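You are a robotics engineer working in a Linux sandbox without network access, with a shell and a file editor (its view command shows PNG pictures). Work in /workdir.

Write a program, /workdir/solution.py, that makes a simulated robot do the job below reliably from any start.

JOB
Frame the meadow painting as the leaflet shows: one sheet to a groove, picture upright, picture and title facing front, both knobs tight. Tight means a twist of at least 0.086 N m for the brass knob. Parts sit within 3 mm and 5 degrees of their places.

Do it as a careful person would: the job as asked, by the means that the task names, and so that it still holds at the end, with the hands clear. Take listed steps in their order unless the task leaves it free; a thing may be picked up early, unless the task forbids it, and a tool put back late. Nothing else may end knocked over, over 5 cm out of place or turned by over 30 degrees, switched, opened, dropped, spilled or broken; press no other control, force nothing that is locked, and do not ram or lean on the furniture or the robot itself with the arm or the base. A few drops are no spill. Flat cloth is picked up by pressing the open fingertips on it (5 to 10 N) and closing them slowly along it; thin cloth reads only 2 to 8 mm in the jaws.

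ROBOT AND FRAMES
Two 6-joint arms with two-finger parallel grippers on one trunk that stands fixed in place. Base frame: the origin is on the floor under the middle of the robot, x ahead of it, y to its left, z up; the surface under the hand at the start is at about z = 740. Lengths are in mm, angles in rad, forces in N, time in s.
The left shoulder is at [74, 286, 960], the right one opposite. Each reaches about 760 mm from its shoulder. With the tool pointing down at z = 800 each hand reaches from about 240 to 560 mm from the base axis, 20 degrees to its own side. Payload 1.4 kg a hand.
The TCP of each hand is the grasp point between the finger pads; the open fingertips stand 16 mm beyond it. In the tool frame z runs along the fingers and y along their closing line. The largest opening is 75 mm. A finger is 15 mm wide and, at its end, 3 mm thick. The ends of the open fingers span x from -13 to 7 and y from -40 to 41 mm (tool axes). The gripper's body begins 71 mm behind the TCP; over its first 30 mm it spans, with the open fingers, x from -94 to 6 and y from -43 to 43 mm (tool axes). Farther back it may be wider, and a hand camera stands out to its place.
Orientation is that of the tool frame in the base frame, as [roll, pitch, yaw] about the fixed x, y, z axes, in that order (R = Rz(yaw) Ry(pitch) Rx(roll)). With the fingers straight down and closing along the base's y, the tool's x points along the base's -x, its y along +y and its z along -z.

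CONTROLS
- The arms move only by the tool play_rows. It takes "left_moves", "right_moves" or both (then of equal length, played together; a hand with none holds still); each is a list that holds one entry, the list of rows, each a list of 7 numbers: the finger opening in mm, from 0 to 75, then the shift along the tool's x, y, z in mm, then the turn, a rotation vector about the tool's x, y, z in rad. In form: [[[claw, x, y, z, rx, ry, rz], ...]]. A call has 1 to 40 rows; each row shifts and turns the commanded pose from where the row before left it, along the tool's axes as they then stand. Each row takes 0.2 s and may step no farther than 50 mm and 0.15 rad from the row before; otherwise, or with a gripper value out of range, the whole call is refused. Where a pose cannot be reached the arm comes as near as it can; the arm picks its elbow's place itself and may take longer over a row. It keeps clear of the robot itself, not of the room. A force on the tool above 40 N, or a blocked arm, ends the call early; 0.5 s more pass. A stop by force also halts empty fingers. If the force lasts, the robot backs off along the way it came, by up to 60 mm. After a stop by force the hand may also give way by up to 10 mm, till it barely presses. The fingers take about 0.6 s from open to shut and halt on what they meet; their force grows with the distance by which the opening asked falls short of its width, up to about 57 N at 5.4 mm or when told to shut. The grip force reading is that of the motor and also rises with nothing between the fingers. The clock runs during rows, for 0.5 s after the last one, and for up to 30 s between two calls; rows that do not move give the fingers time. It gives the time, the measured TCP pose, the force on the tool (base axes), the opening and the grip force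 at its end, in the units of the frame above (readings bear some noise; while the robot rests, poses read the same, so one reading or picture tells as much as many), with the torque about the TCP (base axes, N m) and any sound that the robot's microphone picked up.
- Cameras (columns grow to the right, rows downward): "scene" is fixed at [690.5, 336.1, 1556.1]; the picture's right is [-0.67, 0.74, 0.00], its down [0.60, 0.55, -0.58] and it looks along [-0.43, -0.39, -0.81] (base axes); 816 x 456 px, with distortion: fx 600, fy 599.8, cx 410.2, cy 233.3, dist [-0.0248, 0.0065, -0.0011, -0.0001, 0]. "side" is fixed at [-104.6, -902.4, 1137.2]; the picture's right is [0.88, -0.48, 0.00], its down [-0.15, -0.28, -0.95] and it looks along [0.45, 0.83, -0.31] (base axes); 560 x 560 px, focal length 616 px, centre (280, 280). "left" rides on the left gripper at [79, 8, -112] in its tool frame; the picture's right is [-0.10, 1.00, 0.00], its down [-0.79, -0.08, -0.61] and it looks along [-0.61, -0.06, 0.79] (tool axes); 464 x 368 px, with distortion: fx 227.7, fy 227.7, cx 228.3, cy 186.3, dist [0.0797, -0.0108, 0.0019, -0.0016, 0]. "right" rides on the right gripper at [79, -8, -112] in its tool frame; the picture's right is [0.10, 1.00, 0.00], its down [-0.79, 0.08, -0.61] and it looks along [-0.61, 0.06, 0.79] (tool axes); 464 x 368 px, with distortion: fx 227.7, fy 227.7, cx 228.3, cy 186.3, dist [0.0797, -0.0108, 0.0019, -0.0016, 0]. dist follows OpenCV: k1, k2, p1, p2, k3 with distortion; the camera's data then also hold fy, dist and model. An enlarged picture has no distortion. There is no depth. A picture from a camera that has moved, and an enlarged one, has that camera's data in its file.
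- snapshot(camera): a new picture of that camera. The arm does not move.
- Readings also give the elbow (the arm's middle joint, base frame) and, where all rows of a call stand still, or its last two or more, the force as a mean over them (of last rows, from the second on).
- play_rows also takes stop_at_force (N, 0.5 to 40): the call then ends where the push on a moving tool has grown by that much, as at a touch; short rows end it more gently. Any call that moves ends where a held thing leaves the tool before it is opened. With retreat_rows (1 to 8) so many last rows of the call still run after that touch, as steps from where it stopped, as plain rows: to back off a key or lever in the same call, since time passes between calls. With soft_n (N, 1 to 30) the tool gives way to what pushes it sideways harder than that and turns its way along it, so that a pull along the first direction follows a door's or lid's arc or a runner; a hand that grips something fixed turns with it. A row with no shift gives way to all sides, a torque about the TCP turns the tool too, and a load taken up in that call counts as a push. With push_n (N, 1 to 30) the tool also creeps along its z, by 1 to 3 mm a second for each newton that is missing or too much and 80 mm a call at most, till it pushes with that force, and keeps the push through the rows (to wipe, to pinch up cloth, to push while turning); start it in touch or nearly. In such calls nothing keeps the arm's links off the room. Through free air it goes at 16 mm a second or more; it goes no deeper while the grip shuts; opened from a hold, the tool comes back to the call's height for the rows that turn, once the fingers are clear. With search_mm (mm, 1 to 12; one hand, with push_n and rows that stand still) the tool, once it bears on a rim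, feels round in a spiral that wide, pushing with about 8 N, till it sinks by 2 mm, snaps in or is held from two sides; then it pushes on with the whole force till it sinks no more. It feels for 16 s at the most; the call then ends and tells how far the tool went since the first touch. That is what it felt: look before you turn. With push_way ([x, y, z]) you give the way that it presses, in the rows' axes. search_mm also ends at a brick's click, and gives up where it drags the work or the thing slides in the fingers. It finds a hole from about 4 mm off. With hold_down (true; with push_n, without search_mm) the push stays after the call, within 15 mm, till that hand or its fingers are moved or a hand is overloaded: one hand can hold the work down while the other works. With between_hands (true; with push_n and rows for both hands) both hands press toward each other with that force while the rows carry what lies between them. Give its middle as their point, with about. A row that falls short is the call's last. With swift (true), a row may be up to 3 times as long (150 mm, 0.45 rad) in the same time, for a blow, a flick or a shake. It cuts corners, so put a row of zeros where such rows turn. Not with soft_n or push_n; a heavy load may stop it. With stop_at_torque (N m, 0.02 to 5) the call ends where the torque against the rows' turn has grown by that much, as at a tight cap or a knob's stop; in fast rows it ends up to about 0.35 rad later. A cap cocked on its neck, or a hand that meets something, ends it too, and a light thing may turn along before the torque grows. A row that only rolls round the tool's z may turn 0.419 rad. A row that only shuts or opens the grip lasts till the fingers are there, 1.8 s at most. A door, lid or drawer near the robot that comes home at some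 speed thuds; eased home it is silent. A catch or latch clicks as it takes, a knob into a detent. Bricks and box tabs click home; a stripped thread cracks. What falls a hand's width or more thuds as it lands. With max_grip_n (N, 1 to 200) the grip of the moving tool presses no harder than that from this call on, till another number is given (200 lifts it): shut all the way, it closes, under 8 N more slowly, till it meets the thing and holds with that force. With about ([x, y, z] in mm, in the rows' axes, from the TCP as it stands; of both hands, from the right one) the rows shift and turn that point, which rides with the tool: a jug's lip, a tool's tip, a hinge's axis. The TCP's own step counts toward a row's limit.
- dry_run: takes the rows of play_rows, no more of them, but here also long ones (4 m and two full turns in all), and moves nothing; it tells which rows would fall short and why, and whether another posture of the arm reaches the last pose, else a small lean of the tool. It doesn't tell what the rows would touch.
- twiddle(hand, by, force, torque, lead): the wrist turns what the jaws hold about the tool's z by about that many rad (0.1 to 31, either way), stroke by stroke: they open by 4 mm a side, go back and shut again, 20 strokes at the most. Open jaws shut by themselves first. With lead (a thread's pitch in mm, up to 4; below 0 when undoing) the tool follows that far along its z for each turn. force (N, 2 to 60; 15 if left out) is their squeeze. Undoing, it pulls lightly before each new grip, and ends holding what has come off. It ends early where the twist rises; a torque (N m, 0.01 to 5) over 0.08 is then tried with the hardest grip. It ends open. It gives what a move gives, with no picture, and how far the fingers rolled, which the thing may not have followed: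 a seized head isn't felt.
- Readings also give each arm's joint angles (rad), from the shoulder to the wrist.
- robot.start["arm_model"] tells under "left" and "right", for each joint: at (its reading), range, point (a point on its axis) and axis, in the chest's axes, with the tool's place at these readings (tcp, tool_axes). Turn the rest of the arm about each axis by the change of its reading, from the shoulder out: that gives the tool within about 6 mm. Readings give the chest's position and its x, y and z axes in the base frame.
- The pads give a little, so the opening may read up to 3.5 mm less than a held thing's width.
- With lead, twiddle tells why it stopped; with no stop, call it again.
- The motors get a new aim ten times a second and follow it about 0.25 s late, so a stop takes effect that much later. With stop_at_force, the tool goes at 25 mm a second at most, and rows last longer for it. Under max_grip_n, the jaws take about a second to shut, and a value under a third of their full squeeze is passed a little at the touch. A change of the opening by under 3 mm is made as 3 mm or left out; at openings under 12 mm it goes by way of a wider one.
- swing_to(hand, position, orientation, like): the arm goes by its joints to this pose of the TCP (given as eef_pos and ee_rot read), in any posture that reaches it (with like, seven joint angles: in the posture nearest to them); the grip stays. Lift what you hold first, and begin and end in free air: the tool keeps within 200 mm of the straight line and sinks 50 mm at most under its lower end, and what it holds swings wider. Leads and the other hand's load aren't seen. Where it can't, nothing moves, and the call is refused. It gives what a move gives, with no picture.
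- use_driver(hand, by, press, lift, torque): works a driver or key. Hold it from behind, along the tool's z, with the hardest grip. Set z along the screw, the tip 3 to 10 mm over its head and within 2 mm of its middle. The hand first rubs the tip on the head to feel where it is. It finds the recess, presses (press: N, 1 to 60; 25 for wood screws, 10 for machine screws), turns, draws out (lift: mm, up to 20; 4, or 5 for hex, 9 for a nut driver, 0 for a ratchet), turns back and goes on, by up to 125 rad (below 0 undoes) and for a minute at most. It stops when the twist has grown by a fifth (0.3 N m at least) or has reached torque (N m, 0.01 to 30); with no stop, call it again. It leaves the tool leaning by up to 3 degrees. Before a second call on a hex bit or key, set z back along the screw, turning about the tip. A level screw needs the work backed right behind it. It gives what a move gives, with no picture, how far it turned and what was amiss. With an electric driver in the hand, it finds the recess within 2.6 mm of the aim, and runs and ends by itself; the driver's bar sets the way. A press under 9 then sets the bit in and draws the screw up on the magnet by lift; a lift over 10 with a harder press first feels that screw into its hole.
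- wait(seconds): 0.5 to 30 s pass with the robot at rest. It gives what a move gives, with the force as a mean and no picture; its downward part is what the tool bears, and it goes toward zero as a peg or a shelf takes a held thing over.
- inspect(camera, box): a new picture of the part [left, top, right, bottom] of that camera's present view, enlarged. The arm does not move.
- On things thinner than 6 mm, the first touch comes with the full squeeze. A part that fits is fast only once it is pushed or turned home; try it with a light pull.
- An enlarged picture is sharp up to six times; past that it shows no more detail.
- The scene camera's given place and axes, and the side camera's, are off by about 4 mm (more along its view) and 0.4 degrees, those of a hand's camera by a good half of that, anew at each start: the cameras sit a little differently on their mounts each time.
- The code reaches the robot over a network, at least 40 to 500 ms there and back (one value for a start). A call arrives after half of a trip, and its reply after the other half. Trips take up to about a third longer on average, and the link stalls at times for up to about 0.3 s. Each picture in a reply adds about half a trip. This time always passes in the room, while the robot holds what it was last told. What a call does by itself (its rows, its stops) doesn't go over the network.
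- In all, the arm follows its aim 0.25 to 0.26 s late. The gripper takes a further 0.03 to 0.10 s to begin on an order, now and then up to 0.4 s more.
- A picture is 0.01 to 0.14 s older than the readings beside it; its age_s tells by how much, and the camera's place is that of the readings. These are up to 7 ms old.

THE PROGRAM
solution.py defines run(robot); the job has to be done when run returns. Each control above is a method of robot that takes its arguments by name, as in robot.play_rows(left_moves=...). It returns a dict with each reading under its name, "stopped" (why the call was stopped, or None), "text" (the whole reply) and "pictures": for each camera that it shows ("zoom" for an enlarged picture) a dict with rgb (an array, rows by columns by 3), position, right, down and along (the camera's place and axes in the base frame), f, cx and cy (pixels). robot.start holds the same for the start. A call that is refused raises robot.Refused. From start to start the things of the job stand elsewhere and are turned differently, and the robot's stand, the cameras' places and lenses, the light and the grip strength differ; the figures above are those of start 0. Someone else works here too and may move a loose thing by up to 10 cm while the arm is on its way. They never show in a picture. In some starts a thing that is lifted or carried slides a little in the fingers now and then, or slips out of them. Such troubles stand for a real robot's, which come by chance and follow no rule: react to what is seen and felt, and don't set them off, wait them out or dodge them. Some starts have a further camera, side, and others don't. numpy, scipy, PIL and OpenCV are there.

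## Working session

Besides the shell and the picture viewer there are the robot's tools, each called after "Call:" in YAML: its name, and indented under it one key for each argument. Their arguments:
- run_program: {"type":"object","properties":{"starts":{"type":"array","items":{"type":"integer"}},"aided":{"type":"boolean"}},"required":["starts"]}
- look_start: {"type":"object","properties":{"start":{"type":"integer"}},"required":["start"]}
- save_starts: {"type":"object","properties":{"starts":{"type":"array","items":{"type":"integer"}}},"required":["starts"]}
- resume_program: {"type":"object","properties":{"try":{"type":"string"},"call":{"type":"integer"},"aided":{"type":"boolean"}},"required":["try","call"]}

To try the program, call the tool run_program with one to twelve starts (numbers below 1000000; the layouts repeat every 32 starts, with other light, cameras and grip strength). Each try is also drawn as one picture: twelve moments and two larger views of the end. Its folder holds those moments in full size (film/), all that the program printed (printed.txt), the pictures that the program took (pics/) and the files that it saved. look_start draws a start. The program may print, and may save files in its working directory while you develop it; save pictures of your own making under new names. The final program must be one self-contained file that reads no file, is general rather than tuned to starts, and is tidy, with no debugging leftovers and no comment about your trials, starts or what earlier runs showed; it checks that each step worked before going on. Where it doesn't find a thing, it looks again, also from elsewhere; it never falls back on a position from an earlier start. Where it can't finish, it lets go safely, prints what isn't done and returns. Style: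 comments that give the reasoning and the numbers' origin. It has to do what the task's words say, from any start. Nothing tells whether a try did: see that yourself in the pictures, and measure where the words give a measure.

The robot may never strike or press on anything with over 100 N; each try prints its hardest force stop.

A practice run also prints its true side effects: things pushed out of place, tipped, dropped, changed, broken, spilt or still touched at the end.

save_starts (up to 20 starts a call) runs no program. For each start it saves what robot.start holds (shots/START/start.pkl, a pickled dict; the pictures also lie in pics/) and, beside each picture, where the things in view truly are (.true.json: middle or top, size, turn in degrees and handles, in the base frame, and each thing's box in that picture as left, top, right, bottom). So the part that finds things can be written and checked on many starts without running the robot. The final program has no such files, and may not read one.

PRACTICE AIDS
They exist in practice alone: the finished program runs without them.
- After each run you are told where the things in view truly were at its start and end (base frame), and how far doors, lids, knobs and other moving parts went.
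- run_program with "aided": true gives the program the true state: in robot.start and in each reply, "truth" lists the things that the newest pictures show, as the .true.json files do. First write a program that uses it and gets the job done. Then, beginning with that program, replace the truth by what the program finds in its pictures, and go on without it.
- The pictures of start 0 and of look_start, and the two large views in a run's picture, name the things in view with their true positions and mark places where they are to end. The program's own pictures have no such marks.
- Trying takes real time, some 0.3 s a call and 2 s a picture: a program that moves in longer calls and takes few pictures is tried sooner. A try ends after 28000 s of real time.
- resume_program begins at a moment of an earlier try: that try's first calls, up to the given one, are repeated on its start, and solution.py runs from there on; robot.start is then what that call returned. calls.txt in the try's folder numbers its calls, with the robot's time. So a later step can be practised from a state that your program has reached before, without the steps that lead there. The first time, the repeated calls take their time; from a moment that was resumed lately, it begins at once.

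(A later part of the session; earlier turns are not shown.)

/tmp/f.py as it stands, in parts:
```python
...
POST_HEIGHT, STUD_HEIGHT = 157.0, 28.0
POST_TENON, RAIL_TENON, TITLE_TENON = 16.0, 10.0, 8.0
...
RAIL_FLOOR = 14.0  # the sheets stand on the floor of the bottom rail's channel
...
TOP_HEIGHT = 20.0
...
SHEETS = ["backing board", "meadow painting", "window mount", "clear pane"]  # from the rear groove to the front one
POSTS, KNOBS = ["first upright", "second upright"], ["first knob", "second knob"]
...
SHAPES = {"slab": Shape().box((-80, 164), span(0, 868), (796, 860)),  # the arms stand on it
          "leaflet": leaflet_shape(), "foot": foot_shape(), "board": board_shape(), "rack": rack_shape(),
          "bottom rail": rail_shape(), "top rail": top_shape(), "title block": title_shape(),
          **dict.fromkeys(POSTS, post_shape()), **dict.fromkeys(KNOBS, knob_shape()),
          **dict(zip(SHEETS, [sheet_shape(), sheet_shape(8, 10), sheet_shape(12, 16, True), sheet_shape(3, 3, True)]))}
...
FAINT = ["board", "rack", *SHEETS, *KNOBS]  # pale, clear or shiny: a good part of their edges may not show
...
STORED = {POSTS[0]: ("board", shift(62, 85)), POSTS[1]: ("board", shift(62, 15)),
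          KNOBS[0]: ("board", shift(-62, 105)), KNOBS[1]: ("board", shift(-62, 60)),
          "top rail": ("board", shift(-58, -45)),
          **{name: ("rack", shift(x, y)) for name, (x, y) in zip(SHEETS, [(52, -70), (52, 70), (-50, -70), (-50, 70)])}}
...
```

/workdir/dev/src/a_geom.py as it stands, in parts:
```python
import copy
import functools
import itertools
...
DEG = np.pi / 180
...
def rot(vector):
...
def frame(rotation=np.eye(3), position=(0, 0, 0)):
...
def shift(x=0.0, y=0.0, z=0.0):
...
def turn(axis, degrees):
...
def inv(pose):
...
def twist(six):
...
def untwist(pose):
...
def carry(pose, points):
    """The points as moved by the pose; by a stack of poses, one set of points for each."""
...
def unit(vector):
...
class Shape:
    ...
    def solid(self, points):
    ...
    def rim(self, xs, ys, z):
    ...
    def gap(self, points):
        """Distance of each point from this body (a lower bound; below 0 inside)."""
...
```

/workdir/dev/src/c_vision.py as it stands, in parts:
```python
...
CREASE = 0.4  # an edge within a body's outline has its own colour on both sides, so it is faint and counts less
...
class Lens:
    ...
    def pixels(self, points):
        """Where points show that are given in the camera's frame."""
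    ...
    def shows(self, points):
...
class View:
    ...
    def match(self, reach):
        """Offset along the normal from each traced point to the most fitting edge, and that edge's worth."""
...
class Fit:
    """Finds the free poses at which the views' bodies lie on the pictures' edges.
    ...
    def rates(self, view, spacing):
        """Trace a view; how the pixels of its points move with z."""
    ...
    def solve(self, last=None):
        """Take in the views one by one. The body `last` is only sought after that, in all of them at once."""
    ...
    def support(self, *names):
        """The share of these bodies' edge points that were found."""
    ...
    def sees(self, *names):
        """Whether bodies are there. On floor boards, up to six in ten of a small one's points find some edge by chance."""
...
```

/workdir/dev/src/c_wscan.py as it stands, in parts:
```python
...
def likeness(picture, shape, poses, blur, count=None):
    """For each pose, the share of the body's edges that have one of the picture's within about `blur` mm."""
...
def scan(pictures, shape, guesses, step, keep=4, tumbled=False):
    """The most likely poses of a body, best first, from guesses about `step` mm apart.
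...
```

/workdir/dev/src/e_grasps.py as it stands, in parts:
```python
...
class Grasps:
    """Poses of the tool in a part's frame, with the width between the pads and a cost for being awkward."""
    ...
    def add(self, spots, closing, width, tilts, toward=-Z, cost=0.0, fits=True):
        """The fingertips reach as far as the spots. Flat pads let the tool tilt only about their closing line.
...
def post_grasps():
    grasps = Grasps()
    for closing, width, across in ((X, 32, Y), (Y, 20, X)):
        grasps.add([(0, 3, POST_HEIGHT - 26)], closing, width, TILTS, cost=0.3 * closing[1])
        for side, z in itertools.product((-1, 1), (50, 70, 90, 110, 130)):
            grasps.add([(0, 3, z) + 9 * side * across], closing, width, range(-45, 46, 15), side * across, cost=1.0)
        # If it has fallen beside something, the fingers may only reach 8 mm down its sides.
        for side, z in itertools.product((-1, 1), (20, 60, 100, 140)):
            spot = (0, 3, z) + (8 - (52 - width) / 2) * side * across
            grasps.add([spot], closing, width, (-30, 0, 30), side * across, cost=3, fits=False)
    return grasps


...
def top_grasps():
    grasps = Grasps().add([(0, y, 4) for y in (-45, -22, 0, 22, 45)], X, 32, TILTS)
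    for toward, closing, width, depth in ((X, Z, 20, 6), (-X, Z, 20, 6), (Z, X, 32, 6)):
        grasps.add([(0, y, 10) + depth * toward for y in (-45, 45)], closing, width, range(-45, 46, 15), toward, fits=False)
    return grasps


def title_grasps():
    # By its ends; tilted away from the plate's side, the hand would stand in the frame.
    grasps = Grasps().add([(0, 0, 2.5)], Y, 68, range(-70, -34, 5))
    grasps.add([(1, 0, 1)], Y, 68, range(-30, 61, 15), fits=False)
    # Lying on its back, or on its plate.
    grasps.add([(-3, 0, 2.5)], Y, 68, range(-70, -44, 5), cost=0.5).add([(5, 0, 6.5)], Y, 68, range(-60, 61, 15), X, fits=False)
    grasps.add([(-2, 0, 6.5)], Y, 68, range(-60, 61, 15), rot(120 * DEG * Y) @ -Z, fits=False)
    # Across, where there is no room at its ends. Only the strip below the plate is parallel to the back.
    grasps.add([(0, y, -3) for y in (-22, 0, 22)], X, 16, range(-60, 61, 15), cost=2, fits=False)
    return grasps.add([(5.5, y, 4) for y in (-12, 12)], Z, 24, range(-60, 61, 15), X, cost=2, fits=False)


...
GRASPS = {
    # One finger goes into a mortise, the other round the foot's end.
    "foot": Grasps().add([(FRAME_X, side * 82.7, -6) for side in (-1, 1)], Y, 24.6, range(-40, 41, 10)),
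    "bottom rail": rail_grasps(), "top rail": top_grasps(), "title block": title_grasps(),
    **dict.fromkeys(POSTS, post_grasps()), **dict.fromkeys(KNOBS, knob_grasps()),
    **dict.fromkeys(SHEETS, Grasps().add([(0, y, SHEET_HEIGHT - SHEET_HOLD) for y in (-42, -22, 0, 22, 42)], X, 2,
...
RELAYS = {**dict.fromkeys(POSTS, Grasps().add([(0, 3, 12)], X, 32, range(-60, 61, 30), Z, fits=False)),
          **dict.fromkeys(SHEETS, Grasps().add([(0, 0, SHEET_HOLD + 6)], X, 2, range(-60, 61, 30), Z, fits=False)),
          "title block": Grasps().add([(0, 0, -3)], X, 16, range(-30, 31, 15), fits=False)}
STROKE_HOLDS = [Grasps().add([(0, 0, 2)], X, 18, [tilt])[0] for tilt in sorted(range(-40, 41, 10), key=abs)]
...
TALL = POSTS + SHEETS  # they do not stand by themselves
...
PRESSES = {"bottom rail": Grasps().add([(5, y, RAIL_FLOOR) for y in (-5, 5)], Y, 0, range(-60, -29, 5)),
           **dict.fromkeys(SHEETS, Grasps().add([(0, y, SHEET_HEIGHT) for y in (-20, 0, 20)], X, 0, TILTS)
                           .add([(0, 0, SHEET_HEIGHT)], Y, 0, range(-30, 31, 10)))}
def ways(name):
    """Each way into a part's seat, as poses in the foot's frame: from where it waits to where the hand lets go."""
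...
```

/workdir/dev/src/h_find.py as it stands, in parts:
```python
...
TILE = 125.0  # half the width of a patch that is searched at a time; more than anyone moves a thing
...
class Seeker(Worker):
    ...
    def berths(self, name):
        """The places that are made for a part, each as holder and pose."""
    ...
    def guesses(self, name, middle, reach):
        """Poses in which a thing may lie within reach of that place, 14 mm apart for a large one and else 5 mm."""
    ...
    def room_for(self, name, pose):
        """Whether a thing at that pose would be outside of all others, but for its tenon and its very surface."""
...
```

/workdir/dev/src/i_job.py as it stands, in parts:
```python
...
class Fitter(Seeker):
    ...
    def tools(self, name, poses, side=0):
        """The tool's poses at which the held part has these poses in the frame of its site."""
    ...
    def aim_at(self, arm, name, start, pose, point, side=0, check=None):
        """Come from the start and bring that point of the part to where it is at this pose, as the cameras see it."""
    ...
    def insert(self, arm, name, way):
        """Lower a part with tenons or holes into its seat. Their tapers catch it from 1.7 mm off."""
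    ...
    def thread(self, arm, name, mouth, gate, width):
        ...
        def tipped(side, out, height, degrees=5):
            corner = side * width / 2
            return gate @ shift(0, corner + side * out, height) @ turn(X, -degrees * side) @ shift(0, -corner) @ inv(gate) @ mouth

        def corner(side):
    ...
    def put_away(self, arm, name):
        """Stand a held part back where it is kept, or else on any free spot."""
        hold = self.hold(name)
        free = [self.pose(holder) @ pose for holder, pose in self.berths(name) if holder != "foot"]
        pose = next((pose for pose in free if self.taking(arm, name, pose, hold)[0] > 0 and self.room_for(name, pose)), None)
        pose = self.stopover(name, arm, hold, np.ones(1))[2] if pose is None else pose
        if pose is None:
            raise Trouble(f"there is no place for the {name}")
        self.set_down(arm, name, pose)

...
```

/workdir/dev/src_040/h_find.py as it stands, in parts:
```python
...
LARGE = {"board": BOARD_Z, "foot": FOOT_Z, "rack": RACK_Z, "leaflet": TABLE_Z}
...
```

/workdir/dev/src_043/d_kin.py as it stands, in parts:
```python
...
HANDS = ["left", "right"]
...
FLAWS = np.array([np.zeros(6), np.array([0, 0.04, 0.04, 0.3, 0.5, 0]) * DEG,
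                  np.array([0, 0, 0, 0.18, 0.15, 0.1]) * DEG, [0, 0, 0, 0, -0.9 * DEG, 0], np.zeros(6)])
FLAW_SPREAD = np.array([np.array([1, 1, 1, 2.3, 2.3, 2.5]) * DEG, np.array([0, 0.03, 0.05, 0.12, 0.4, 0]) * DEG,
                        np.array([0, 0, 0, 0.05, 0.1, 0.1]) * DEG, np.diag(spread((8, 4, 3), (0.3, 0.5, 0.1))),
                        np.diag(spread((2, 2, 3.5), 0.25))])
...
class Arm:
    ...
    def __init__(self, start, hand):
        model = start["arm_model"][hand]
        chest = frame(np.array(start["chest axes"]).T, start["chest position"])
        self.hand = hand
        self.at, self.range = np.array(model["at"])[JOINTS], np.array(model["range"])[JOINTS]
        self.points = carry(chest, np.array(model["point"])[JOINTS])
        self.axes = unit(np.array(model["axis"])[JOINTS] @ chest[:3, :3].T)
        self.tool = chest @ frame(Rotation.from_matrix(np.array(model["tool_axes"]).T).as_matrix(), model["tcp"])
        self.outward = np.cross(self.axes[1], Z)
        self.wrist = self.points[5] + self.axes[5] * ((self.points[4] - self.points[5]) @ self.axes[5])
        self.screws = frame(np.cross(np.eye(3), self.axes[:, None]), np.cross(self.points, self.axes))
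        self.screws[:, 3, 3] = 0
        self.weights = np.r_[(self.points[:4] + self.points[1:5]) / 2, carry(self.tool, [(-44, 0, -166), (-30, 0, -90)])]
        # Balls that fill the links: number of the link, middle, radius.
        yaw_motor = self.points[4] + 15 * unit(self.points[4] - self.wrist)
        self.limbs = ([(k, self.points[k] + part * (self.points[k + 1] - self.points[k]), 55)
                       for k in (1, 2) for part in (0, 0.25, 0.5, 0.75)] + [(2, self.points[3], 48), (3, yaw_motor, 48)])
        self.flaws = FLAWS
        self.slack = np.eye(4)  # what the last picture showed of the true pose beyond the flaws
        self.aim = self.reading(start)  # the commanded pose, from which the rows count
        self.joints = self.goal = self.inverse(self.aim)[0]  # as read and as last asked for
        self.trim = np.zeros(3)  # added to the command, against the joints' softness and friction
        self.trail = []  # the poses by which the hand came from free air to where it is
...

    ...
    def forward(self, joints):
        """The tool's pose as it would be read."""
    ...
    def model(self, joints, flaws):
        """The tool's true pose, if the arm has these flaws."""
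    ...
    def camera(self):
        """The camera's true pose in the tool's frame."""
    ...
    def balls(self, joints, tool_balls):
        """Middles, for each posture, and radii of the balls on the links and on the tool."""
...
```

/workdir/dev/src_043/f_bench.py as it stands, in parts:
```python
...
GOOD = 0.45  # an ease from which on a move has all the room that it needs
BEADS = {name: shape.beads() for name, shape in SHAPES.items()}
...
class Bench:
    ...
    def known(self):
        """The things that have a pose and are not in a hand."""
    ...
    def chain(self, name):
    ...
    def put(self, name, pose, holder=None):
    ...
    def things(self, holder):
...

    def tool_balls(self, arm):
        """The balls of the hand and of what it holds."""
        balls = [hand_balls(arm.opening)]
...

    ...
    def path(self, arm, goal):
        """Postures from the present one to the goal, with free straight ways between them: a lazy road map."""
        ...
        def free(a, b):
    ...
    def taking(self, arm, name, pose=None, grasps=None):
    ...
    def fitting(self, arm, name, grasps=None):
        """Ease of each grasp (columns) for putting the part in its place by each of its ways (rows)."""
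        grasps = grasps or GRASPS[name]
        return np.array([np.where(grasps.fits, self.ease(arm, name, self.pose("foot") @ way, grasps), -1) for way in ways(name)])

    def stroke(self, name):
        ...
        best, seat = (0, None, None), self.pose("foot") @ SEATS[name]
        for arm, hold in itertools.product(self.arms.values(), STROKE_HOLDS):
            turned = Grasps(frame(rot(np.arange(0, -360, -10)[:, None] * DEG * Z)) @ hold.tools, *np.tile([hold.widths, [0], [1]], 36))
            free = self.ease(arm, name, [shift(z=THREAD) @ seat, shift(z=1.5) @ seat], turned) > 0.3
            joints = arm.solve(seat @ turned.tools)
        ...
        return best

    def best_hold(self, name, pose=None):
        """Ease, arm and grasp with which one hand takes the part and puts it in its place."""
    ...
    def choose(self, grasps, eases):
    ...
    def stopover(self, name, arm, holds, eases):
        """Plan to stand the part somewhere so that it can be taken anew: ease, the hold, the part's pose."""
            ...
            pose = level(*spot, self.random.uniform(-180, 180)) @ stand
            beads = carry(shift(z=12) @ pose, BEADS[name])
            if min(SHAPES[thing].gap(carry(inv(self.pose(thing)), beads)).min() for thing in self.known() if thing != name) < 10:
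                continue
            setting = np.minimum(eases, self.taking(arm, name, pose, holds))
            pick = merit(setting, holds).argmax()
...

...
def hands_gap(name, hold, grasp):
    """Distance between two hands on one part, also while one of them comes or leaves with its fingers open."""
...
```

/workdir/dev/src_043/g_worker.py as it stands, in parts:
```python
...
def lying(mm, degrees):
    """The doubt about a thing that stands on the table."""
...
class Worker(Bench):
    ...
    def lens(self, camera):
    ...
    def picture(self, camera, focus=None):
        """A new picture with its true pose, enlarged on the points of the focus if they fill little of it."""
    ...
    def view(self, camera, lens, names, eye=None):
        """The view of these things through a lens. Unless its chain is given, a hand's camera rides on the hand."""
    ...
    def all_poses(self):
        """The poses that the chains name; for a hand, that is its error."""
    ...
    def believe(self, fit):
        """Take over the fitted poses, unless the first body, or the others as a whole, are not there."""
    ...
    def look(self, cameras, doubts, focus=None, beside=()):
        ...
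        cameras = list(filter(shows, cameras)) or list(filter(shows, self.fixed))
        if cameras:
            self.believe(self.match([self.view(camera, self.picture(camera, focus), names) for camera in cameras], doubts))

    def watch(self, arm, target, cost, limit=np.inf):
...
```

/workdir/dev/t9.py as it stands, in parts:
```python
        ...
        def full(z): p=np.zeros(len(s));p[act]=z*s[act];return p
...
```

```bash
cd /workdir && awk 'length>120{sub(/.*\//,"",FILENAME); print FILENAME":"FNR":"$0}' dev/src/*.py
```

```text
a_geom.py:113:        return (np.linalg.norm(eye + part[..., None] * way[:, None] - self.middles, axis=2) < self.radii + grow).any(axis=1)
a_geom.py:165:        """A tenon of these half widths under the origin. Its last 2.8 mm taper by 1.3 mm, from a bend that hardly shows."""
a_geom.py:170:        return self.solid(np.concatenate(ribs)).rim((-x, x), (-y, y), 0).rim((1.3 - x, x - 1.3), (1.3 - y, y - 1.3), -depth)
c_vision.py:70:        self.explained |= cv2.warpAffine(mask, np.c_[scale * np.eye(2), self.middle - scale * lens.middle], self.rgb.shape[1::-1])
c_vision.py:141:            self.points[name], self.weights[bodies == k] = carry(to_body, own), np.where(within[0] & within[1], CREASE, 1)
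c_vision.py:174:        planes = unit(np.c_[self.normals, -(self.normals * self.seen[:, :2]).sum(axis=1) / self.seen[:, 2]]) @ camera[:3, :3].T
c_vision.py:205:        return self.prior[name] @ twist(self.free[name] @ self.z[self.slots[name]]) if name in self.free else self.prior[name]
c_vision.py:231:            voters.append((view.picture, view.picture.pixels(view.seen[pick]), np.arctan2(*view.normals[pick].T[::-1]), rates[pick]))
c_vision.py:300:        """About the log of the odds for the fit: nine in ten true edge points are found, and three in ten false ones."""
c_vision.py:304:        """Whether bodies are there. On floor boards, up to six in ten of a small one's points find some edge by chance."""
c_vision.py:305:        return sum(self.count[name] for name in names) >= 15 and self.support(*names) > (0.55 if names[0] in FAINT else 0.7)
c_wscan.py:53:    return (frame(rot(random.uniform(0, 2 * np.pi, (count, 1)) * Z), spots) @ random.choice(tilts, count)).astype(np.float32)
d_kin.py:55:        self.weights = np.r_[(self.points[:4] + self.points[1:5]) / 2, carry(self.tool, [(-44, 0, -166), (-30, 0, -90)])]
d_kin.py:59:                       for k in (1, 2) for part in (0, 0.25, 0.5, 0.75)] + [(2, self.points[3], 48), (3, yaw_motor, 48)])
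d_kin.py:71:        return frame(Rotation.from_euler("xyz", reply[self.hand + "_ee_rot"]).as_matrix(), reply[self.hand + "_eef_pos"])
d_kin.py:151:        """How far the joints have to be commanded past their present angles for that point of the tool to exert a force."""
d_kin.py:152:        moves = carry(self.forward(self.joints + 1e-3 * np.eye(6)), [point])[:, 0] - carry(self.forward(self.joints), point)
e_grasps.py:64:        grasps.add([(0, y, 10) + depth * toward for y in (-45, 45)], closing, width, range(-45, 46, 15), toward, fits=False)
e_grasps.py:73:    grasps.add([(-3, 0, 2.5)], Y, 68, range(-70, -44, 5), cost=0.5).add([(5, 0, 6.5)], Y, 68, range(-60, 61, 15), X, fits=False)
e_grasps.py:113:DEPTHS = {**dict.fromkeys(POSTS, POST_TENON), **dict.fromkeys(SHEETS, POST_HEIGHT - RAIL_FLOOR), "bottom rail": RAIL_TENON,
f_bench.py:23:        self.lost = set(SHAPES) - {"slab", *STORED}  # the things that are not yet, or no longer, known to be at their poses
f_bench.py:65:        middles, radii = arm.balls(np.array([arm.joints, *arm.ahead]) if postures is None else postures, self.tool_balls(arm))
f_bench.py:79:        gaps += [np.linalg.norm(middles[:, tool] - middles[:, k, None], axis=2) - radii[tool] - radii[k] for k in range(6)]
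f_bench.py:99:        for count, margin in [(200, 30)] * bool(self.things(arm.hand)) + [(count, self.margin) for count in (150, 400, 1000)]:
f_bench.py:159:        return np.array([np.where(grasps.fits, self.ease(arm, name, self.pose("foot") @ way, grasps), -1) for way in ways(name)])
f_bench.py:165:            turned = Grasps(frame(rot(np.arange(0, -360, -10)[:, None] * DEG * Z)) @ hold.tools, *np.tile([hold.widths, [0], [1]], 36))
f_bench.py:176:        return self.choose(GRASPS[name], {arm: np.minimum(self.taking(arm, name, pose), self.fitting(arm, name).max(axis=0))
f_bench.py:190:        fitting = np.full(len(grasps.tools), self.fitting(giver, name).max()) if relay else self.fitting(taker, name).max(axis=0)
f_bench.py:195:        gap = 4 if self.holder[name] in HANDS else 8  # till the part is in the hand, its hold may still come out otherwise
f_bench.py:196:        apart_enough = ((a, b) for a, b in order if min(eases[a], fitting[b]) > 0 and hands_gap(name, holds[a], grasps[b]) > gap)
f_bench.py:206:        """Ease and pose of a place for the part, between the arms and above the things, where both holds are in reach."""
f_bench.py:209:        turns, spots = Rotation.random(count, random_state=self.random).as_matrix(), self.random.uniform(low, high, (count, 3))
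f_bench.py:244:            if min(SHAPES[thing].gap(carry(inv(self.pose(thing)), beads)).min() for thing in self.known() if thing != name) < 10:
f_bench.py:249:                best = max(best, (min(setting[pick], later.best_hold(name, pose)[0]), holds[pick], pose), key=lambda plan: plan[0])
f_bench.py:265:        return found + [(functools.partial(self.meeting, relay=True), GOOD * (name in TALL))] * (relay and name in RELAYS)
f_bench.py:268:        """Ease, arm and grasp to take a part with: straight to its place if that is easy, else by way of a change of grip."""
f_bench.py:315:        a, b = (carry(held.tools[0] @ shift(z=-back), its[:, :3]) for held, back, its in zip((hold, grasp), backs, balls))
g_worker.py:212:        wider = Fit(fit.prior, {thing: (5 if thing == name else 3.5) * doubt for thing, doubt in fit.free.items()}, views)
g_worker.py:242:            self.believe(self.match([self.view(camera, self.picture(camera, focus), names) for camera in cameras], doubts))
g_worker.py:280:        """For each large thing in a new picture: arm, joints, its name, the camera's pose from it, and that pose's weight."""
g_worker.py:300:            flaws = {hand: FLAWS + FLAW_SPREAD * z[k * size:(k + 1) * size].reshape(FLAWS.shape) for k, hand in enumerate(HANDS)}
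g_worker.py:301:            return flaws, {base: self.poses[base] @ twist(loose @ part) for base, part in zip(bases, z[2 * size:].reshape(-1, 3))}
g_worker.py:309:                    seen = np.array([poses[name] for name in names]) @ np.array(cameras) @ inv(arm.eye @ twist(flaws[hand][4]))
g_worker.py:310:                    miss = np.einsum("nij,nj->ni", weights, untwist(inv(seen) @ arm.model(np.array(joints), flaws[hand])))
g_worker.py:315:        known = [np.divide(arm.flaws - FLAWS, FLAW_SPREAD, out=np.zeros_like(FLAWS), where=FLAW_SPREAD > 0) for arm in self.arms.values()]
h_find.py:59:                share = max(picture.shows(carry(inv(picture.pose) @ fit[name], BEADS[name])).mean() for picture in pictures.values())
h_find.py:101:        poses = np.tile((frame(rot(turns[:, None] * DEG * Z))[:, None] @ lying_poses).astype(np.float32), (len(spots), 1, 1, 1, 1))
h_find.py:117:        self.poses["slab"] = Fit({**self.all_poses(), "slab": np.eye(4)}, {"slab": lying(8, 0.3)}, views).solve()["slab"]
h_find.py:153:        found = scan(pictures, shape, self.guesses(name, middle, TILE), 14 if name in LARGE else 5, 6) if pictures else []
h_find.py:156:        values = [np.mean([likeness(picture, shape, beside @ pose, 1) for picture in pictures], axis=0) for pose in found]
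h_find.py:180:        gaps = [SHAPES[thing].gap(carry(inv(self.pose(thing)), core)) for thing in self.known() if name not in self.chain(thing)]
h_find.py:198:            # A knob is round: it never lies aslant, and the turn about its axis is ours to choose. Its y is to point up.
h_find.py:206:        """Look closely at a suspect from two sides. If it is there, it is put on the bench in the pose that fits best."""
h_find.py:217:        if again and fit.sees(*fit.bodies) and np.linalg.norm(carry(fit[name], shape.centroid) - carry(pose, shape.centroid)) > 20:
h_find.py:220:        there = fit.sees(*fit.bodies) and self.room_for(name, fit[name]) and (name in FAINT or fit.least_support(name) > 0.52)
h_find.py:228:        """Count a part to the thing in whose slot or on whose spot it was found. In the frame it may be wedged aslant."""
i_job.py:216:            return gate @ shift(0, corner + side * out, height) @ turn(X, -degrees * side) @ shift(0, -corner) @ inv(gate) @ mouth
i_job.py:236:        self.aim_at(arm, name, tipped(side, 1.5, -3), tipped(side, 1.5, -6), corner(-side), -side, lambda: check(side, 2.5))
i_job.py:291:        ease, arm, push = self.choose(PRESSES[name], {arm: self.ease(arm, name, self.pose("foot") @ way[1:], PRESSES[name])
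i_job.py:378:        foot, others = self.pose("foot"), [name for name in self.known() if self.holder[name] is None and name != "foot"]
i_job.py:398:        eases = {arm: np.minimum(self.taking(arm, "foot"), self.ease(arm, "foot", way, GRASPS["foot"])) for arm in self.arms.values()}
i_job.py:421:            plans = [(*self.stopover(name, arm, GRASPS[name], self.taking(arm, name)), arm) for arm in self.arms.values()]
i_job.py:526:        pose = next((pose for pose in free if self.taking(arm, name, pose, hold)[0] > 0 and self.room_for(name, pose)), None)
```

```bash
cd /workdir && . dev/env && cp -r dev/src dev/src_045pre && cat dev/logic.py | head -40 && (timeout 500 python dev/logic.py 3 15 > /tmp/logic_before.txt 2>&1; tail -5 /tmp/logic_before.txt | cut -c1-600)
```

```text
# whole job on a perfect kinematic robot without vision: python dev/logic.py N...
exec(open('dev/off.py').read())
import traceback
class Dry(Fitter):
    def explore(s): pass
    def look(s,*a,**k): pass
    def measure(s,*a): pass
    def locate(s,n): s.lost.discard(n)
    def close_on(s,arm,name,g): s.robot.width[arm.hand]=g.widths[0]-.8;super().close_on(arm,name,g)
    def knob_gap(s,arm,name): s.robot.width[arm.hand]=17;s.poses[name][2,3]=max(TOP_Z,s.poses[name][2,3]-1.5);return s.poses[name][2,3]-TOP_Z
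    def above(s,name): return max(super().above(name),0)
for _n in('take','hand_over','set_down','fit_part','screw','withdraw'):
    def f(s,*a,_n=_n):
        s.robot.steps.append(_n[:4]+''.join(':'+(x.hand[0] if isinstance(x,Arm) else sh(x)) for x in a if isinstance(x,(Arm,str))));return getattr(Fitter,_n)(s,*a)
    setattr(Dry,_n,f)
class Fake2(Fake):
    def play_rows(s,**k):
        r=super().play_rows(**k)
        for h,a in s.W.arms.items():
            if a.claw==0: r[h+'_gripper_width']=s.width[h];r[h+'_ft_torque']=[0,0,.2]
        return r
for n in map(int,sys.argv[1:]):
    R=Fake2(n);R.steps=[];R.width=dict(left=18,right=18);W=truth_bench(Dry(R),all_truth(n));R.W=W;W.lost.clear();t=time.time()
    if n in LEAF: x,y,a=LEAF[n];W.put('leaflet',W.pose('foot')@level(x,y,TABLE_Z-FOOT_Z,a))
    exec(os.environ.get('PRE',''))
    try:
        for a in W.arms.values(): W.park(a)
        W.work();[W.finish(a) for a in W.arms.values()];res='OK'+str(W.undone())
    except Exception as e: res='FAIL '+(str(e) if isinstance(e,Trouble) else traceback.format_exc()[-700:])
    print(n,res,f'{time.time()-t:.0f}s calls {R.calls} rows {R.rows}',' '.join(x for x in R.steps if x[:4] not in('take','fit_','scre')),flush=True)
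3 OK[] 35s calls 334 rows 2657 hand:r:u2 hand:l:meadow hand:r:meadow hand:l:window set_:r:title with:l with:r
15 OK[] 17s calls 294 rows 2324 hand:r:window set_:l:title with:l with:r
```

```bash
cd /workdir && . dev/env && python - <<'E'
import sys
sys.path.insert(0,'dev');from sub import sub
S=sub
S('a_geom.py','''import copy
import functools''','''"""Frame the meadow painting as the leaflet shows.

The hands are read some millimetres and degrees off, and a sheet has 0.5 mm of room a side in its groove. So the
program fits edge models of the kit to the pictures: first to find the things and the flaws of the arms, and then,
before each part goes in, to see how it lies to the frame. Each step is checked by eye, by the jaws' opening or by
how far the hand got, and begun anew if it went wrong.
"""

import copy
import functools''')
S('a_geom.py','''        return (np.linalg.norm(eye + part[..., None] * way[:, None] - self.middles, axis=2) < self.radii + grow).any(axis=1)
''','''        misses = np.linalg.norm(eye + part[..., None] * way[:, None] - self.middles, axis=2)
        return (misses < self.radii + grow).any(axis=1)
''')
S('a_geom.py','"""A tenon of these half widths under the origin. Its last 2.8 mm taper by 1.3 mm, from a bend that hardly shows."""','"""A tenon of these half widths under the origin. Its last 2.8 mm taper by 1.3 mm; the bend hardly shows."""')
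S('a_geom.py','''        return self.solid(np.concatenate(ribs)).rim((-x, x), (-y, y), 0).rim((1.3 - x, x - 1.3), (1.3 - y, y - 1.3), -depth)
''','''        self.rim((-x, x), (-y, y), 0).rim((1.3 - x, x - 1.3), (1.3 - y, y - 1.3), -depth)
        return self.solid(np.concatenate(ribs))
''')
S('c_vision.py','''        self.explained |= cv2.warpAffine(mask, np.c_[scale * np.eye(2), self.middle - scale * lens.middle], self.rgb.shape[1::-1])
''','''        zoom = np.c_[scale * np.eye(2), self.middle - scale * lens.middle]
        self.explained |= cv2.warpAffine(mask, zoom, self.rgb.shape[1::-1])
''')
S('c_vision.py','''            self.points[name], self.weights[bodies == k] = carry(to_body, own), np.where(within[0] & within[1], CREASE, 1)
''','''            self.points[name] = carry(to_body, own)
            self.weights[bodies == k] = np.where(within[0] & within[1], CREASE, 1)
''')
S('c_vision.py','''        planes = unit(np.c_[self.normals, -(self.normals * self.seen[:, :2]).sum(axis=1) / self.seen[:, 2]]) @ camera[:3, :3].T
''','''        planes = unit(np.c_[self.normals, -(self.normals * self.seen[:, :2]).sum(axis=1) / self.seen[:, 2]])
        planes = planes @ camera[:3, :3].T
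''')
S('c_vision.py','''        return self.prior[name] @ twist(self.free[name] @ self.z[self.slots[name]]) if name in self.free else self.prior[name]
''','''        if name not in self.free:
            return self.prior[name]
        return self.prior[name] @ twist(self.free[name] @ self.z[self.slots[name]])
''')
S('c_vision.py','''            voters.append((view.picture, view.picture.pixels(view.seen[pick]), np.arctan2(*view.normals[pick].T[::-1]), rates[pick]))
''','''            angles = np.arctan2(*view.normals[pick].T[::-1])
            voters.append((view.picture, view.picture.pixels(view.seen[pick]), angles, rates[pick]))
''')
S('c_vision.py','"""About the log of the odds for the fit: nine in ten true edge points are found, and three in ten false ones."""','"""About the log of the fit\'s odds: nine in ten true edge points are found, and three in ten false ones."""')
S('c_vision.py','''        """Whether bodies are there. On floor boards, up to six in ten of a small one's points find some edge by chance."""
        return sum(self.count[name] for name in names) >= 15 and self.support(*names) > (0.55 if names[0] in FAINT else 0.7)
''','''        """Whether bodies are there. On floor boards, up to six in ten of a small one's points find an edge anyway."""
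        share = 0.55 if names[0] in FAINT else 0.7
        return sum(self.count[name] for name in names) >= 15 and self.support(*names) > share
''')
S('c_wscan.py','''    return (frame(rot(random.uniform(0, 2 * np.pi, (count, 1)) * Z), spots) @ random.choice(tilts, count)).astype(np.float32)
''','''    turns = rot(random.uniform(0, 2 * np.pi, (count, 1)) * Z)
    return (frame(turns, spots) @ random.choice(tilts, count)).astype(np.float32)
''')
S('d_kin.py','''        self.weights = np.r_[(self.points[:4] + self.points[1:5]) / 2, carry(self.tool, [(-44, 0, -166), (-30, 0, -90)])]
''','''        # Where the weight of each link bears.
        self.weights = np.r_[(self.points[:4] + self.points[1:5]) / 2,
                             carry(self.tool, [(-44, 0, -166), (-30, 0, -90)])]
''')
S('d_kin.py','''        self.limbs = ([(k, self.points[k] + part * (self.points[k + 1] - self.points[k]), 55)
                       for k in (1, 2) for part in (0, 0.25, 0.5, 0.75)] + [(2, self.points[3], 48), (3, yaw_motor, 48)])
''','''        self.limbs = [(k, self.points[k] + part * (self.points[k + 1] - self.points[k]), 55)
                      for k in (1, 2) for part in (0, 0.25, 0.5, 0.75)] + [(2, self.points[3], 48), (3, yaw_motor, 48)]
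''')
S('d_kin.py','''        return frame(Rotation.from_euler("xyz", reply[self.hand + "_ee_rot"]).as_matrix(), reply[self.hand + "_eef_pos"])
''','''        rotation = Rotation.from_euler("xyz", reply[self.hand + "_ee_rot"]).as_matrix()
        return frame(rotation, reply[self.hand + "_eef_pos"])
''')
S('d_kin.py','''        """How far the joints have to be commanded past their present angles for that point of the tool to exert a force."""
        moves = carry(self.forward(self.joints + 1e-3 * np.eye(6)), [point])[:, 0] - carry(self.forward(self.joints), point)
''','''        """How far past their present angles to command the joints, for that point of the tool to exert a force."""
        nudged = carry(self.forward(self.joints + 1e-3 * np.eye(6)), [point])[:, 0]
        moves = nudged - carry(self.forward(self.joints), point)
''')
S('e_grasps.py','''    for closing, width, across in ((X, 32, Y), (Y, 20, X)):''','''    for closing, width, across, depth in ((X, 32, Y, 20), (Y, 20, X, 32)):''')
S('e_grasps.py','(8 - (52 - width) / 2) * side * across','(8 - depth / 2) * side * across')
S('e_grasps.py','''        grasps.add([(0, y, 10) + depth * toward for y in (-45, 45)], closing, width, range(-45, 46, 15), toward, fits=False)
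''','''        spots = [(0, y, 10) + depth * toward for y in (-45, 45)]
        grasps.add(spots, closing, width, range(-45, 46, 15), toward, fits=False)
''')
S('e_grasps.py','''    for toward, closing, width, depth in ((X, Z, 20, 6), (-X, Z, 20, 6), (Z, X, 32, 6)):
        spots = [(0, y, 10) + depth * toward for y in (-45, 45)]
''','''    # Lying on a side or upside down.
    for toward, closing, width in ((X, Z, 20), (-X, Z, 20), (Z, X, 32)):
        spots = [(0, y, 10) + 6 * toward for y in (-45, 45)]
''')
S('e_grasps.py','''    # Lying on its back, or on its plate.
    grasps.add([(-3, 0, 2.5)], Y, 68, range(-70, -44, 5), cost=0.5).add([(5, 0, 6.5)], Y, 68, range(-60, 61, 15), X, fits=False)
''','''    # Lying on its back, or on its plate.
    grasps.add([(-3, 0, 2.5)], Y, 68, range(-70, -44, 5), cost=0.5)
    grasps.add([(5, 0, 6.5)], Y, 68, range(-60, 61, 15), X, fits=False)
''')
S('e_grasps.py','''DEPTHS = {**dict.fromkeys(POSTS, POST_TENON), **dict.fromkeys(SHEETS, POST_HEIGHT - RAIL_FLOOR), "bottom rail": RAIL_TENON,
          "top rail": STUD_HEIGHT, **dict.fromkeys(KNOBS, STUD_HEIGHT - TOP_HEIGHT), "title block": TITLE_TENON}''','''DEPTHS = {**dict.fromkeys(POSTS, POST_TENON), "bottom rail": RAIL_TENON, "title block": TITLE_TENON,
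          **dict.fromkeys(SHEETS, POST_HEIGHT - RAIL_FLOOR),
          "top rail": STUD_HEIGHT, **dict.fromkeys(KNOBS, STUD_HEIGHT - TOP_HEIGHT)}''')
S('f_bench.py','''        self.lost = set(SHAPES) - {"slab", *STORED}  # the things that are not yet, or no longer, known to be at their poses
''','''        self.lost = set(SHAPES) - {"slab", *STORED}  # not yet, or no longer, known to be at their poses
''')
S('f_bench.py','''        middles, radii = arm.balls(np.array([arm.joints, *arm.ahead]) if postures is None else postures, self.tool_balls(arm))
''','''        postures = np.array([arm.joints, *arm.ahead]) if postures is None else postures
        middles, radii = arm.balls(postures, self.tool_balls(arm))
''')
S('f_bench.py','''        gaps += [np.linalg.norm(middles[:, tool] - middles[:, k, None], axis=2) - radii[tool] - radii[k] for k in range(6)]
''','''        for k in range(6):
            gaps.append(np.linalg.norm(middles[:, tool] - middles[:, k, None], axis=2) - radii[tool] - radii[k])
''')
S('f_bench.py','''        for count, margin in [(200, 30)] * bool(self.things(arm.hand)) + [(count, self.margin) for count in (150, 400, 1000)]:
''','''        roomy = [(200, 30)] if self.things(arm.hand) else []
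        for count, margin in roomy + [(count, self.margin) for count in (150, 400, 1000)]:
''')
S('f_bench.py','''        grasps = grasps or GRASPS[name]
        return np.array([np.where(grasps.fits, self.ease(arm, name, self.pose("foot") @ way, grasps), -1) for way in ways(name)])
''','''        grasps = grasps or GRASPS[name]
        return np.where(grasps.fits, [self.ease(arm, name, self.pose("foot") @ way, grasps) for way in ways(name)], -1)
''')
S('f_bench.py','''        for arm, hold in itertools.product(self.arms.values(), STROKE_HOLDS):
            turned = Grasps(frame(rot(np.arange(0, -360, -10)[:, None] * DEG * Z)) @ hold.tools, *np.tile([hold.widths, [0], [1]], 36))
''','''        circle = frame(rot(np.arange(0, -360, -10)[:, None] * DEG * Z))
        for arm, hold in itertools.product(self.arms.values(), STROKE_HOLDS):
            turned = Grasps(circle @ hold.tools, *np.tile([hold.widths, hold.costs, hold.fits], 36))
''')
S('f_bench.py','''        return self.choose(GRASPS[name], {arm: np.minimum(self.taking(arm, name, pose), self.fitting(arm, name).max(axis=0))
                                          for arm in self.arms.values()})
''','''        eases = {arm: np.minimum(self.taking(arm, name, pose), self.fitting(arm, name).max(axis=0))
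                 for arm in self.arms.values()}
        return self.choose(GRASPS[name], eases)
''')
S('f_bench.py','''        fitting = np.full(len(grasps.tools), self.fitting(giver, name).max()) if relay else self.fitting(taker, name).max(axis=0)
''','''        if relay:
            fitting = np.full(len(grasps.tools), self.fitting(giver, name).max())
        else:
            fitting = self.fitting(taker, name).max(axis=0)
''')
S('f_bench.py','''        gap = 4 if self.holder[name] in HANDS else 8  # till the part is in the hand, its hold may still come out otherwise
        apart_enough = ((a, b) for a, b in order if min(eases[a], fitting[b]) > 0 and hands_gap(name, holds[a], grasps[b]) > gap)
''','''        gap = 4 if self.holder[name] in HANDS else 8  # till the part is in the hand, its hold may come out otherwise
        apart_enough = ((a, b) for a, b in order
                        if min(eases[a], fitting[b]) > 0 and hands_gap(name, holds[a], grasps[b]) > gap)
''')
S('f_bench.py','"""Ease and pose of a place for the part, between the arms and above the things, where both holds are in reach."""','"""Ease and pose of a place for the part, between the arms and above the things, that suits both holds."""')
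S('f_bench.py','''        turns, spots = Rotation.random(count, random_state=self.random).as_matrix(), self.random.uniform(low, high, (count, 3))
''','''        turns = Rotation.random(count, random_state=self.random).as_matrix()
        spots = self.random.uniform(low, high, (count, 3))
''')
S('f_bench.py','''            beads = carry(shift(z=12) @ pose, BEADS[name])
            if min(SHAPES[thing].gap(carry(inv(self.pose(thing)), beads)).min() for thing in self.known() if thing != name) < 10:
                continue
''','''            if self.gaps(name, carry(shift(z=12) @ pose, BEADS[name])).min() < 10:
                continue
''')
S('f_bench.py','''                best = max(best, (min(setting[pick], later.best_hold(name, pose)[0]), holds[pick], pose), key=lambda plan: plan[0])
''','''                ease = min(setting[pick], later.best_hold(name, pose)[0])
                best = max(best, (ease, holds[pick], pose), key=lambda plan: plan[0])
''')
S('f_bench.py','''    def tool_balls(self, arm):
''','''    def gaps(self, name, points):
        """Distance of these points of a thing from the nearest other thing that does not stand on it."""
        others = [thing for thing in self.known() if name not in self.chain(thing)]
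        return np.min([SHAPES[thing].gap(carry(inv(self.pose(thing)), points)) for thing in others], axis=0)

    def tool_balls(self, arm):
''')
S('h_find.py','''        gaps = [SHAPES[thing].gap(carry(inv(self.pose(thing)), core)) for thing in self.known() if name not in self.chain(thing)]
        return np.mean(np.min(gaps, axis=0) < -0.5) < 0.2
''','''        return np.mean(self.gaps(name, core) < -0.5) < 0.2
''')
S('f_bench.py','''        return found + [(functools.partial(self.meeting, relay=True), GOOD * (name in TALL))] * (relay and name in RELAYS)
''','''        if relay and name in RELAYS:
            found.append((functools.partial(self.meeting, relay=True), GOOD * (name in TALL)))
        return found
''')
S('f_bench.py','"""Ease, arm and grasp to take a part with: straight to its place if that is easy, else by way of a change of grip."""','"""Ease, arm and grasp to take a part with: straight to its place if that is easy, else by a change of grip."""')
S('f_bench.py','''        a, b = (carry(held.tools[0] @ shift(z=-back), its[:, :3]) for held, back, its in zip((hold, grasp), backs, balls))
''','''        a, b = (carry(held.tools[0] @ shift(z=-back), its[:, :3])
                for held, back, its in zip((hold, grasp), backs, balls))
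''')
S('g_worker.py','''        wider = Fit(fit.prior, {thing: (5 if thing == name else 3.5) * doubt for thing, doubt in fit.free.items()}, views)
''','''        wider = Fit(fit.prior, {thing: (5 if thing == name else 3.5) * root for thing, root in fit.free.items()}, views)
''')
S('g_worker.py','''        if cameras:
            self.believe(self.match([self.view(camera, self.picture(camera, focus), names) for camera in cameras], doubts))
''','''        views = [self.view(camera, self.picture(camera, focus), names) for camera in cameras]
        if views:
            self.believe(self.match(views, doubts))
''')
S('g_worker.py','"""For each large thing in a new picture: arm, joints, its name, the camera\'s pose from it, and that pose\'s weight."""','"""For each large thing in a new picture: arm, joints, its name, the camera\'s pose from it, and a weight."""')
S('g_worker.py','''            flaws = {hand: FLAWS + FLAW_SPREAD * z[k * size:(k + 1) * size].reshape(FLAWS.shape) for k, hand in enumerate(HANDS)}
            return flaws, {base: self.poses[base] @ twist(loose @ part) for base, part in zip(bases, z[2 * size:].reshape(-1, 3))}
''','''            flaws, moves = FLAWS + FLAW_SPREAD * z[:2 * size].reshape(2, *FLAWS.shape), z[2 * size:].reshape(-1, 3)
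            poses = {base: self.poses[base] @ twist(loose @ move) for base, move in zip(bases, moves)}
            return dict(zip(HANDS, flaws)), poses
''')
S('g_worker.py','''                    seen = np.array([poses[name] for name in names]) @ np.array(cameras) @ inv(arm.eye @ twist(flaws[hand][4]))
                    miss = np.einsum("nij,nj->ni", weights, untwist(inv(seen) @ arm.model(np.array(joints), flaws[hand])))
''','''                    eye, tools = arm.eye @ twist(flaws[hand][4]), arm.model(np.array(joints), flaws[hand])
                    seen = np.array([poses[name] for name in names]) @ np.array(cameras) @ inv(eye)
                    miss = np.einsum("nij,nj->ni", weights, untwist(inv(seen) @ tools))
''')
S('g_worker.py','''        known = [np.divide(arm.flaws - FLAWS, FLAW_SPREAD, out=np.zeros_like(FLAWS), where=FLAW_SPREAD > 0) for arm in self.arms.values()]
''','''        known = [(arm.flaws - FLAWS) / np.where(FLAW_SPREAD > 0, FLAW_SPREAD, 1) for arm in self.arms.values()]
''')
S('h_find.py','''                share = max(picture.shows(carry(inv(picture.pose) @ fit[name], BEADS[name])).mean() for picture in pictures.values())
''','''                beads = carry(fit[name], BEADS[name])
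                share = max(picture.shows(carry(inv(picture.pose), beads)).mean() for picture in pictures.values())
''')
S('h_find.py','''        poses = np.tile((frame(rot(turns[:, None] * DEG * Z))[:, None] @ lying_poses).astype(np.float32), (len(spots), 1, 1, 1, 1))
''','''        poses = (frame(rot(turns[:, None] * DEG * Z))[:, None] @ lying_poses).astype(np.float32)
        poses = np.tile(poses, (len(spots), 1, 1, 1, 1))
''')
S('h_find.py','''        self.poses["slab"] = Fit({**self.all_poses(), "slab": np.eye(4)}, {"slab": lying(8, 0.3)}, views).solve()["slab"]
''','''        self.put("slab", np.eye(4))
        self.put("slab", Fit(self.all_poses(), {"slab": lying(8, 0.3)}, views).solve()["slab"])
''')
S('h_find.py','''        found = scan(pictures, shape, self.guesses(name, middle, TILE), 14 if name in LARGE else 5, 6) if pictures else []
''','''        if not pictures:
            return []
        found = scan(pictures, shape, self.guesses(name, middle, TILE), 14 if name in LARGE else 5, 6)
''')
S('h_find.py','''        values = [np.mean([likeness(picture, shape, beside @ pose, 1) for picture in pictures], axis=0) for pose in found]
''','''        values = [np.mean([likeness(each, shape, beside @ pose, 1) for each in pictures], axis=0) for pose in found]
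''')
S('h_find.py',"# A knob is round: it never lies aslant, and the turn about its axis is ours to choose. Its y is to point up.","# A knob is round: it never lies aslant, and any turn about its axis will do. Its y is to point up.")
S('h_find.py','"""Look closely at a suspect from two sides. If it is there, it is put on the bench in the pose that fits best."""','"""Look closely at a suspect from two sides. If it is there, it gets the pose that fits best."""')
S('h_find.py','''        if again and fit.sees(*fit.bodies) and np.linalg.norm(carry(fit[name], shape.centroid) - carry(pose, shape.centroid)) > 20:
''','''        seen, moved = fit.sees(*fit.bodies), carry(fit[name], shape.centroid) - carry(pose, shape.centroid)
        if again and seen and np.linalg.norm(moved) > 20:
''')
S('h_find.py','there = fit.sees(*fit.bodies) and self.room_for','there = seen and self.room_for')
S('h_find.py','"""Count a part to the thing in whose slot or on whose spot it was found. In the frame it may be wedged aslant."""','"""Count a part to the thing in whose slot or on whose spot it is. In the frame it may be wedged aslant."""')
S('i_job.py','''            corner = side * width / 2
            return gate @ shift(0, corner + side * out, height) @ turn(X, -degrees * side) @ shift(0, -corner) @ inv(gate) @ mouth
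''','''            pivot = gate @ shift(0, side * width / 2)
            return pivot @ shift(0, side * out, height) @ turn(X, -degrees * side) @ inv(pivot) @ mouth
''')
S('i_job.py','''        self.aim_at(arm, name, tipped(side, 1.5, -3), tipped(side, 1.5, -6), corner(-side), -side, lambda: check(side, 2.5))
''','''        self.aim_at(arm, name, tipped(side, 1.5, -3), tipped(side, 1.5, -6), corner(-side), -side,
                    check=lambda: check(side, 2.5))
''')
S('i_job.py','''        ease, arm, push = self.choose(PRESSES[name], {arm: self.ease(arm, name, self.pose("foot") @ way[1:], PRESSES[name])
                                                      for arm in self.arms.values()})
''','''        eases = {arm: self.ease(arm, name, self.pose("foot") @ way[1:], PRESSES[name]) for arm in self.arms.values()}
        ease, arm, push = self.choose(PRESSES[name], eases)
''')
S('i_job.py','''        foot, others = self.pose("foot"), [name for name in self.known() if self.holder[name] is None and name != "foot"]
''','''        foot, others = self.pose("foot"), [name for name in self.things(None) if name != "foot"]
''')
S('i_job.py','''        eases = {arm: np.minimum(self.taking(arm, "foot"), self.ease(arm, "foot", way, GRASPS["foot"])) for arm in self.arms.values()}
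''','''        eases = {arm: np.minimum(self.taking(arm, "foot"), self.ease(arm, "foot", way, GRASPS["foot"]))
                 for arm in self.arms.values()}
''')
S('i_job.py','''            plans = [(*self.stopover(name, arm, GRASPS[name], self.taking(arm, name)), arm) for arm in self.arms.values()]
''','''            plans = [(*self.stopover(name, arm, GRASPS[name], self.taking(arm, name)), arm)
                     for arm in self.arms.values()]
''')
S('i_job.py','''        free = [self.pose(holder) @ pose for holder, pose in self.berths(name) if holder != "foot"]
        pose = next((pose for pose in free if self.taking(arm, name, pose, hold)[0] > 0 and self.room_for(name, pose)), None)
        pose = self.stopover(name, arm, hold, np.ones(1))[2] if pose is None else pose
''','''        homes = [self.pose(holder) @ pose for holder, pose in self.berths(name) if holder != "foot"]
        homes = [pose for pose in homes if self.taking(arm, name, pose, hold)[0] > 0 and self.room_for(name, pose)]
        pose = homes[0] if homes else self.stopover(name, arm, hold, np.ones(1))[2]
''')
E
awk 'length>120{sub(/.*\//,"",FILENAME); print FILENAME":"FNR":"$0}' dev/src/*.py; timeout 500 python dev/logic.py 3 15; grep -n "known()" dev/src/*.py | head -20
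```

```text
3 OK[] 35s calls 334 rows 2657 hand:r:u2 hand:l:meadow hand:r:meadow hand:l:window set_:r:title with:l with:r
15 OK[] 18s calls 294 rows 2324 hand:r:window set_:l:title with:l with:r
dev/src/f_bench.py:58:        others = [thing for thing in self.known() if name not in self.chain(thing)]
dev/src/f_bench.py:82:        for name in self.known():
dev/src/g_worker.py:185:        screens = [(SHAPES[name], self.links(name)) for name in self.known() + held if name not in names]
dev/src/h_find.py:166:        names = [name for name in self.known() if not self.lost & set(self.chain(name))]
```

```bash
cd /workdir && . dev/env && awk 'length>120' dev/src/*.py | wc -l && cat dev/src/z_run.py && sed -n '/def persist/,/def undone/p' dev/src/i_job.py && cat dev/blind.py dev/noside.py; cat dev/sum.sh
```

```text
0


def run(robot):
    fitter = Fitter(robot)
    for stage in (fitter.work, *(functools.partial(fitter.finish, arm) for arm in fitter.arms.values())):
        try:
            stage()
        except (Trouble, robot.Refused) as trouble:
            print(f"Giving up: {trouble}.")
    print(f"Not done: {', '.join(fitter.undone())}." if fitter.undone() else "The painting is framed.")
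    def persist(self, step, *arguments, tries=10):
        """Do a step, once all things are found. After a mishap, get the hands clear and begin it anew."""
        for self.failures in range(tries):
            try:
                for arm in self.arms.values() if self.failures else ():
                    self.withdraw(arm)
                for name in SHAPES:  # the large things come first
                    if name in self.lost:
                        self.locate(name)
                return step(*arguments)
            except (Trouble, self.robot.Refused) as trouble:
                print(f"Trouble: {trouble}.")
        raise Trouble(f"{tries} tries at one step have failed")

    def work(self):
        self.explore()
        self.persist(self.draw_foot)
        self.persist(self.fetch_early, "title block")
        for name in SEATS:
            self.persist(self.bring, name)

    def undone(self):
_spot=Seeker.spot;_FIRST=[1]
def _sp(W,pics,doubt):
    if _FIRST:
        _FIRST.pop();keep=list(LARGE)[int(abs(W.robot.start['left_eef_pos'][0])*10)%3];W.unexplored=lambda:[keep];_spot(W,pics,doubt);del W.unexplored
    else: _spot(W,pics,doubt)
    for c,p in pics.items(): _LOG[1]+=1;cv2.imwrite(f'L{_LOG[1]:03d}.jpg',p.rgb[...,::-1])
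    log('spot',*pics,W.unexplored(),f'c{_LOG[2]} cpu{time.process_time():.0f}')
Seeker.spot=_sp
def dev_main(R):
    R.start={**R.start,'pictures':{c:p for c,p in R.start['pictures'].items() if c!='side'}};_run(R)
def dev_main(R):
    R.start={**R.start,'pictures':{c:p for c,p in R.start['pictures'].items() if c!='side'}};_run(R)
#!/bin/bash
for d in /workdir/runs/$1_start*; do echo -n "== ${d##*_}: "; grep -E "STATE|FAILED|MOVED|REFOUND|STOP|SOUND|TROUBLE|^hand_over|^set_down|^find|^line_up.*True" $d/trace.txt | cut -c1-${2:-120} | sed -E 's/STATE //;s/ call / /;s/^hand_over.*/HO/;s/^set_down.*/SD/;s/^line_up.*/RETRY/' | tr '\n' ';' ; echo; done
```

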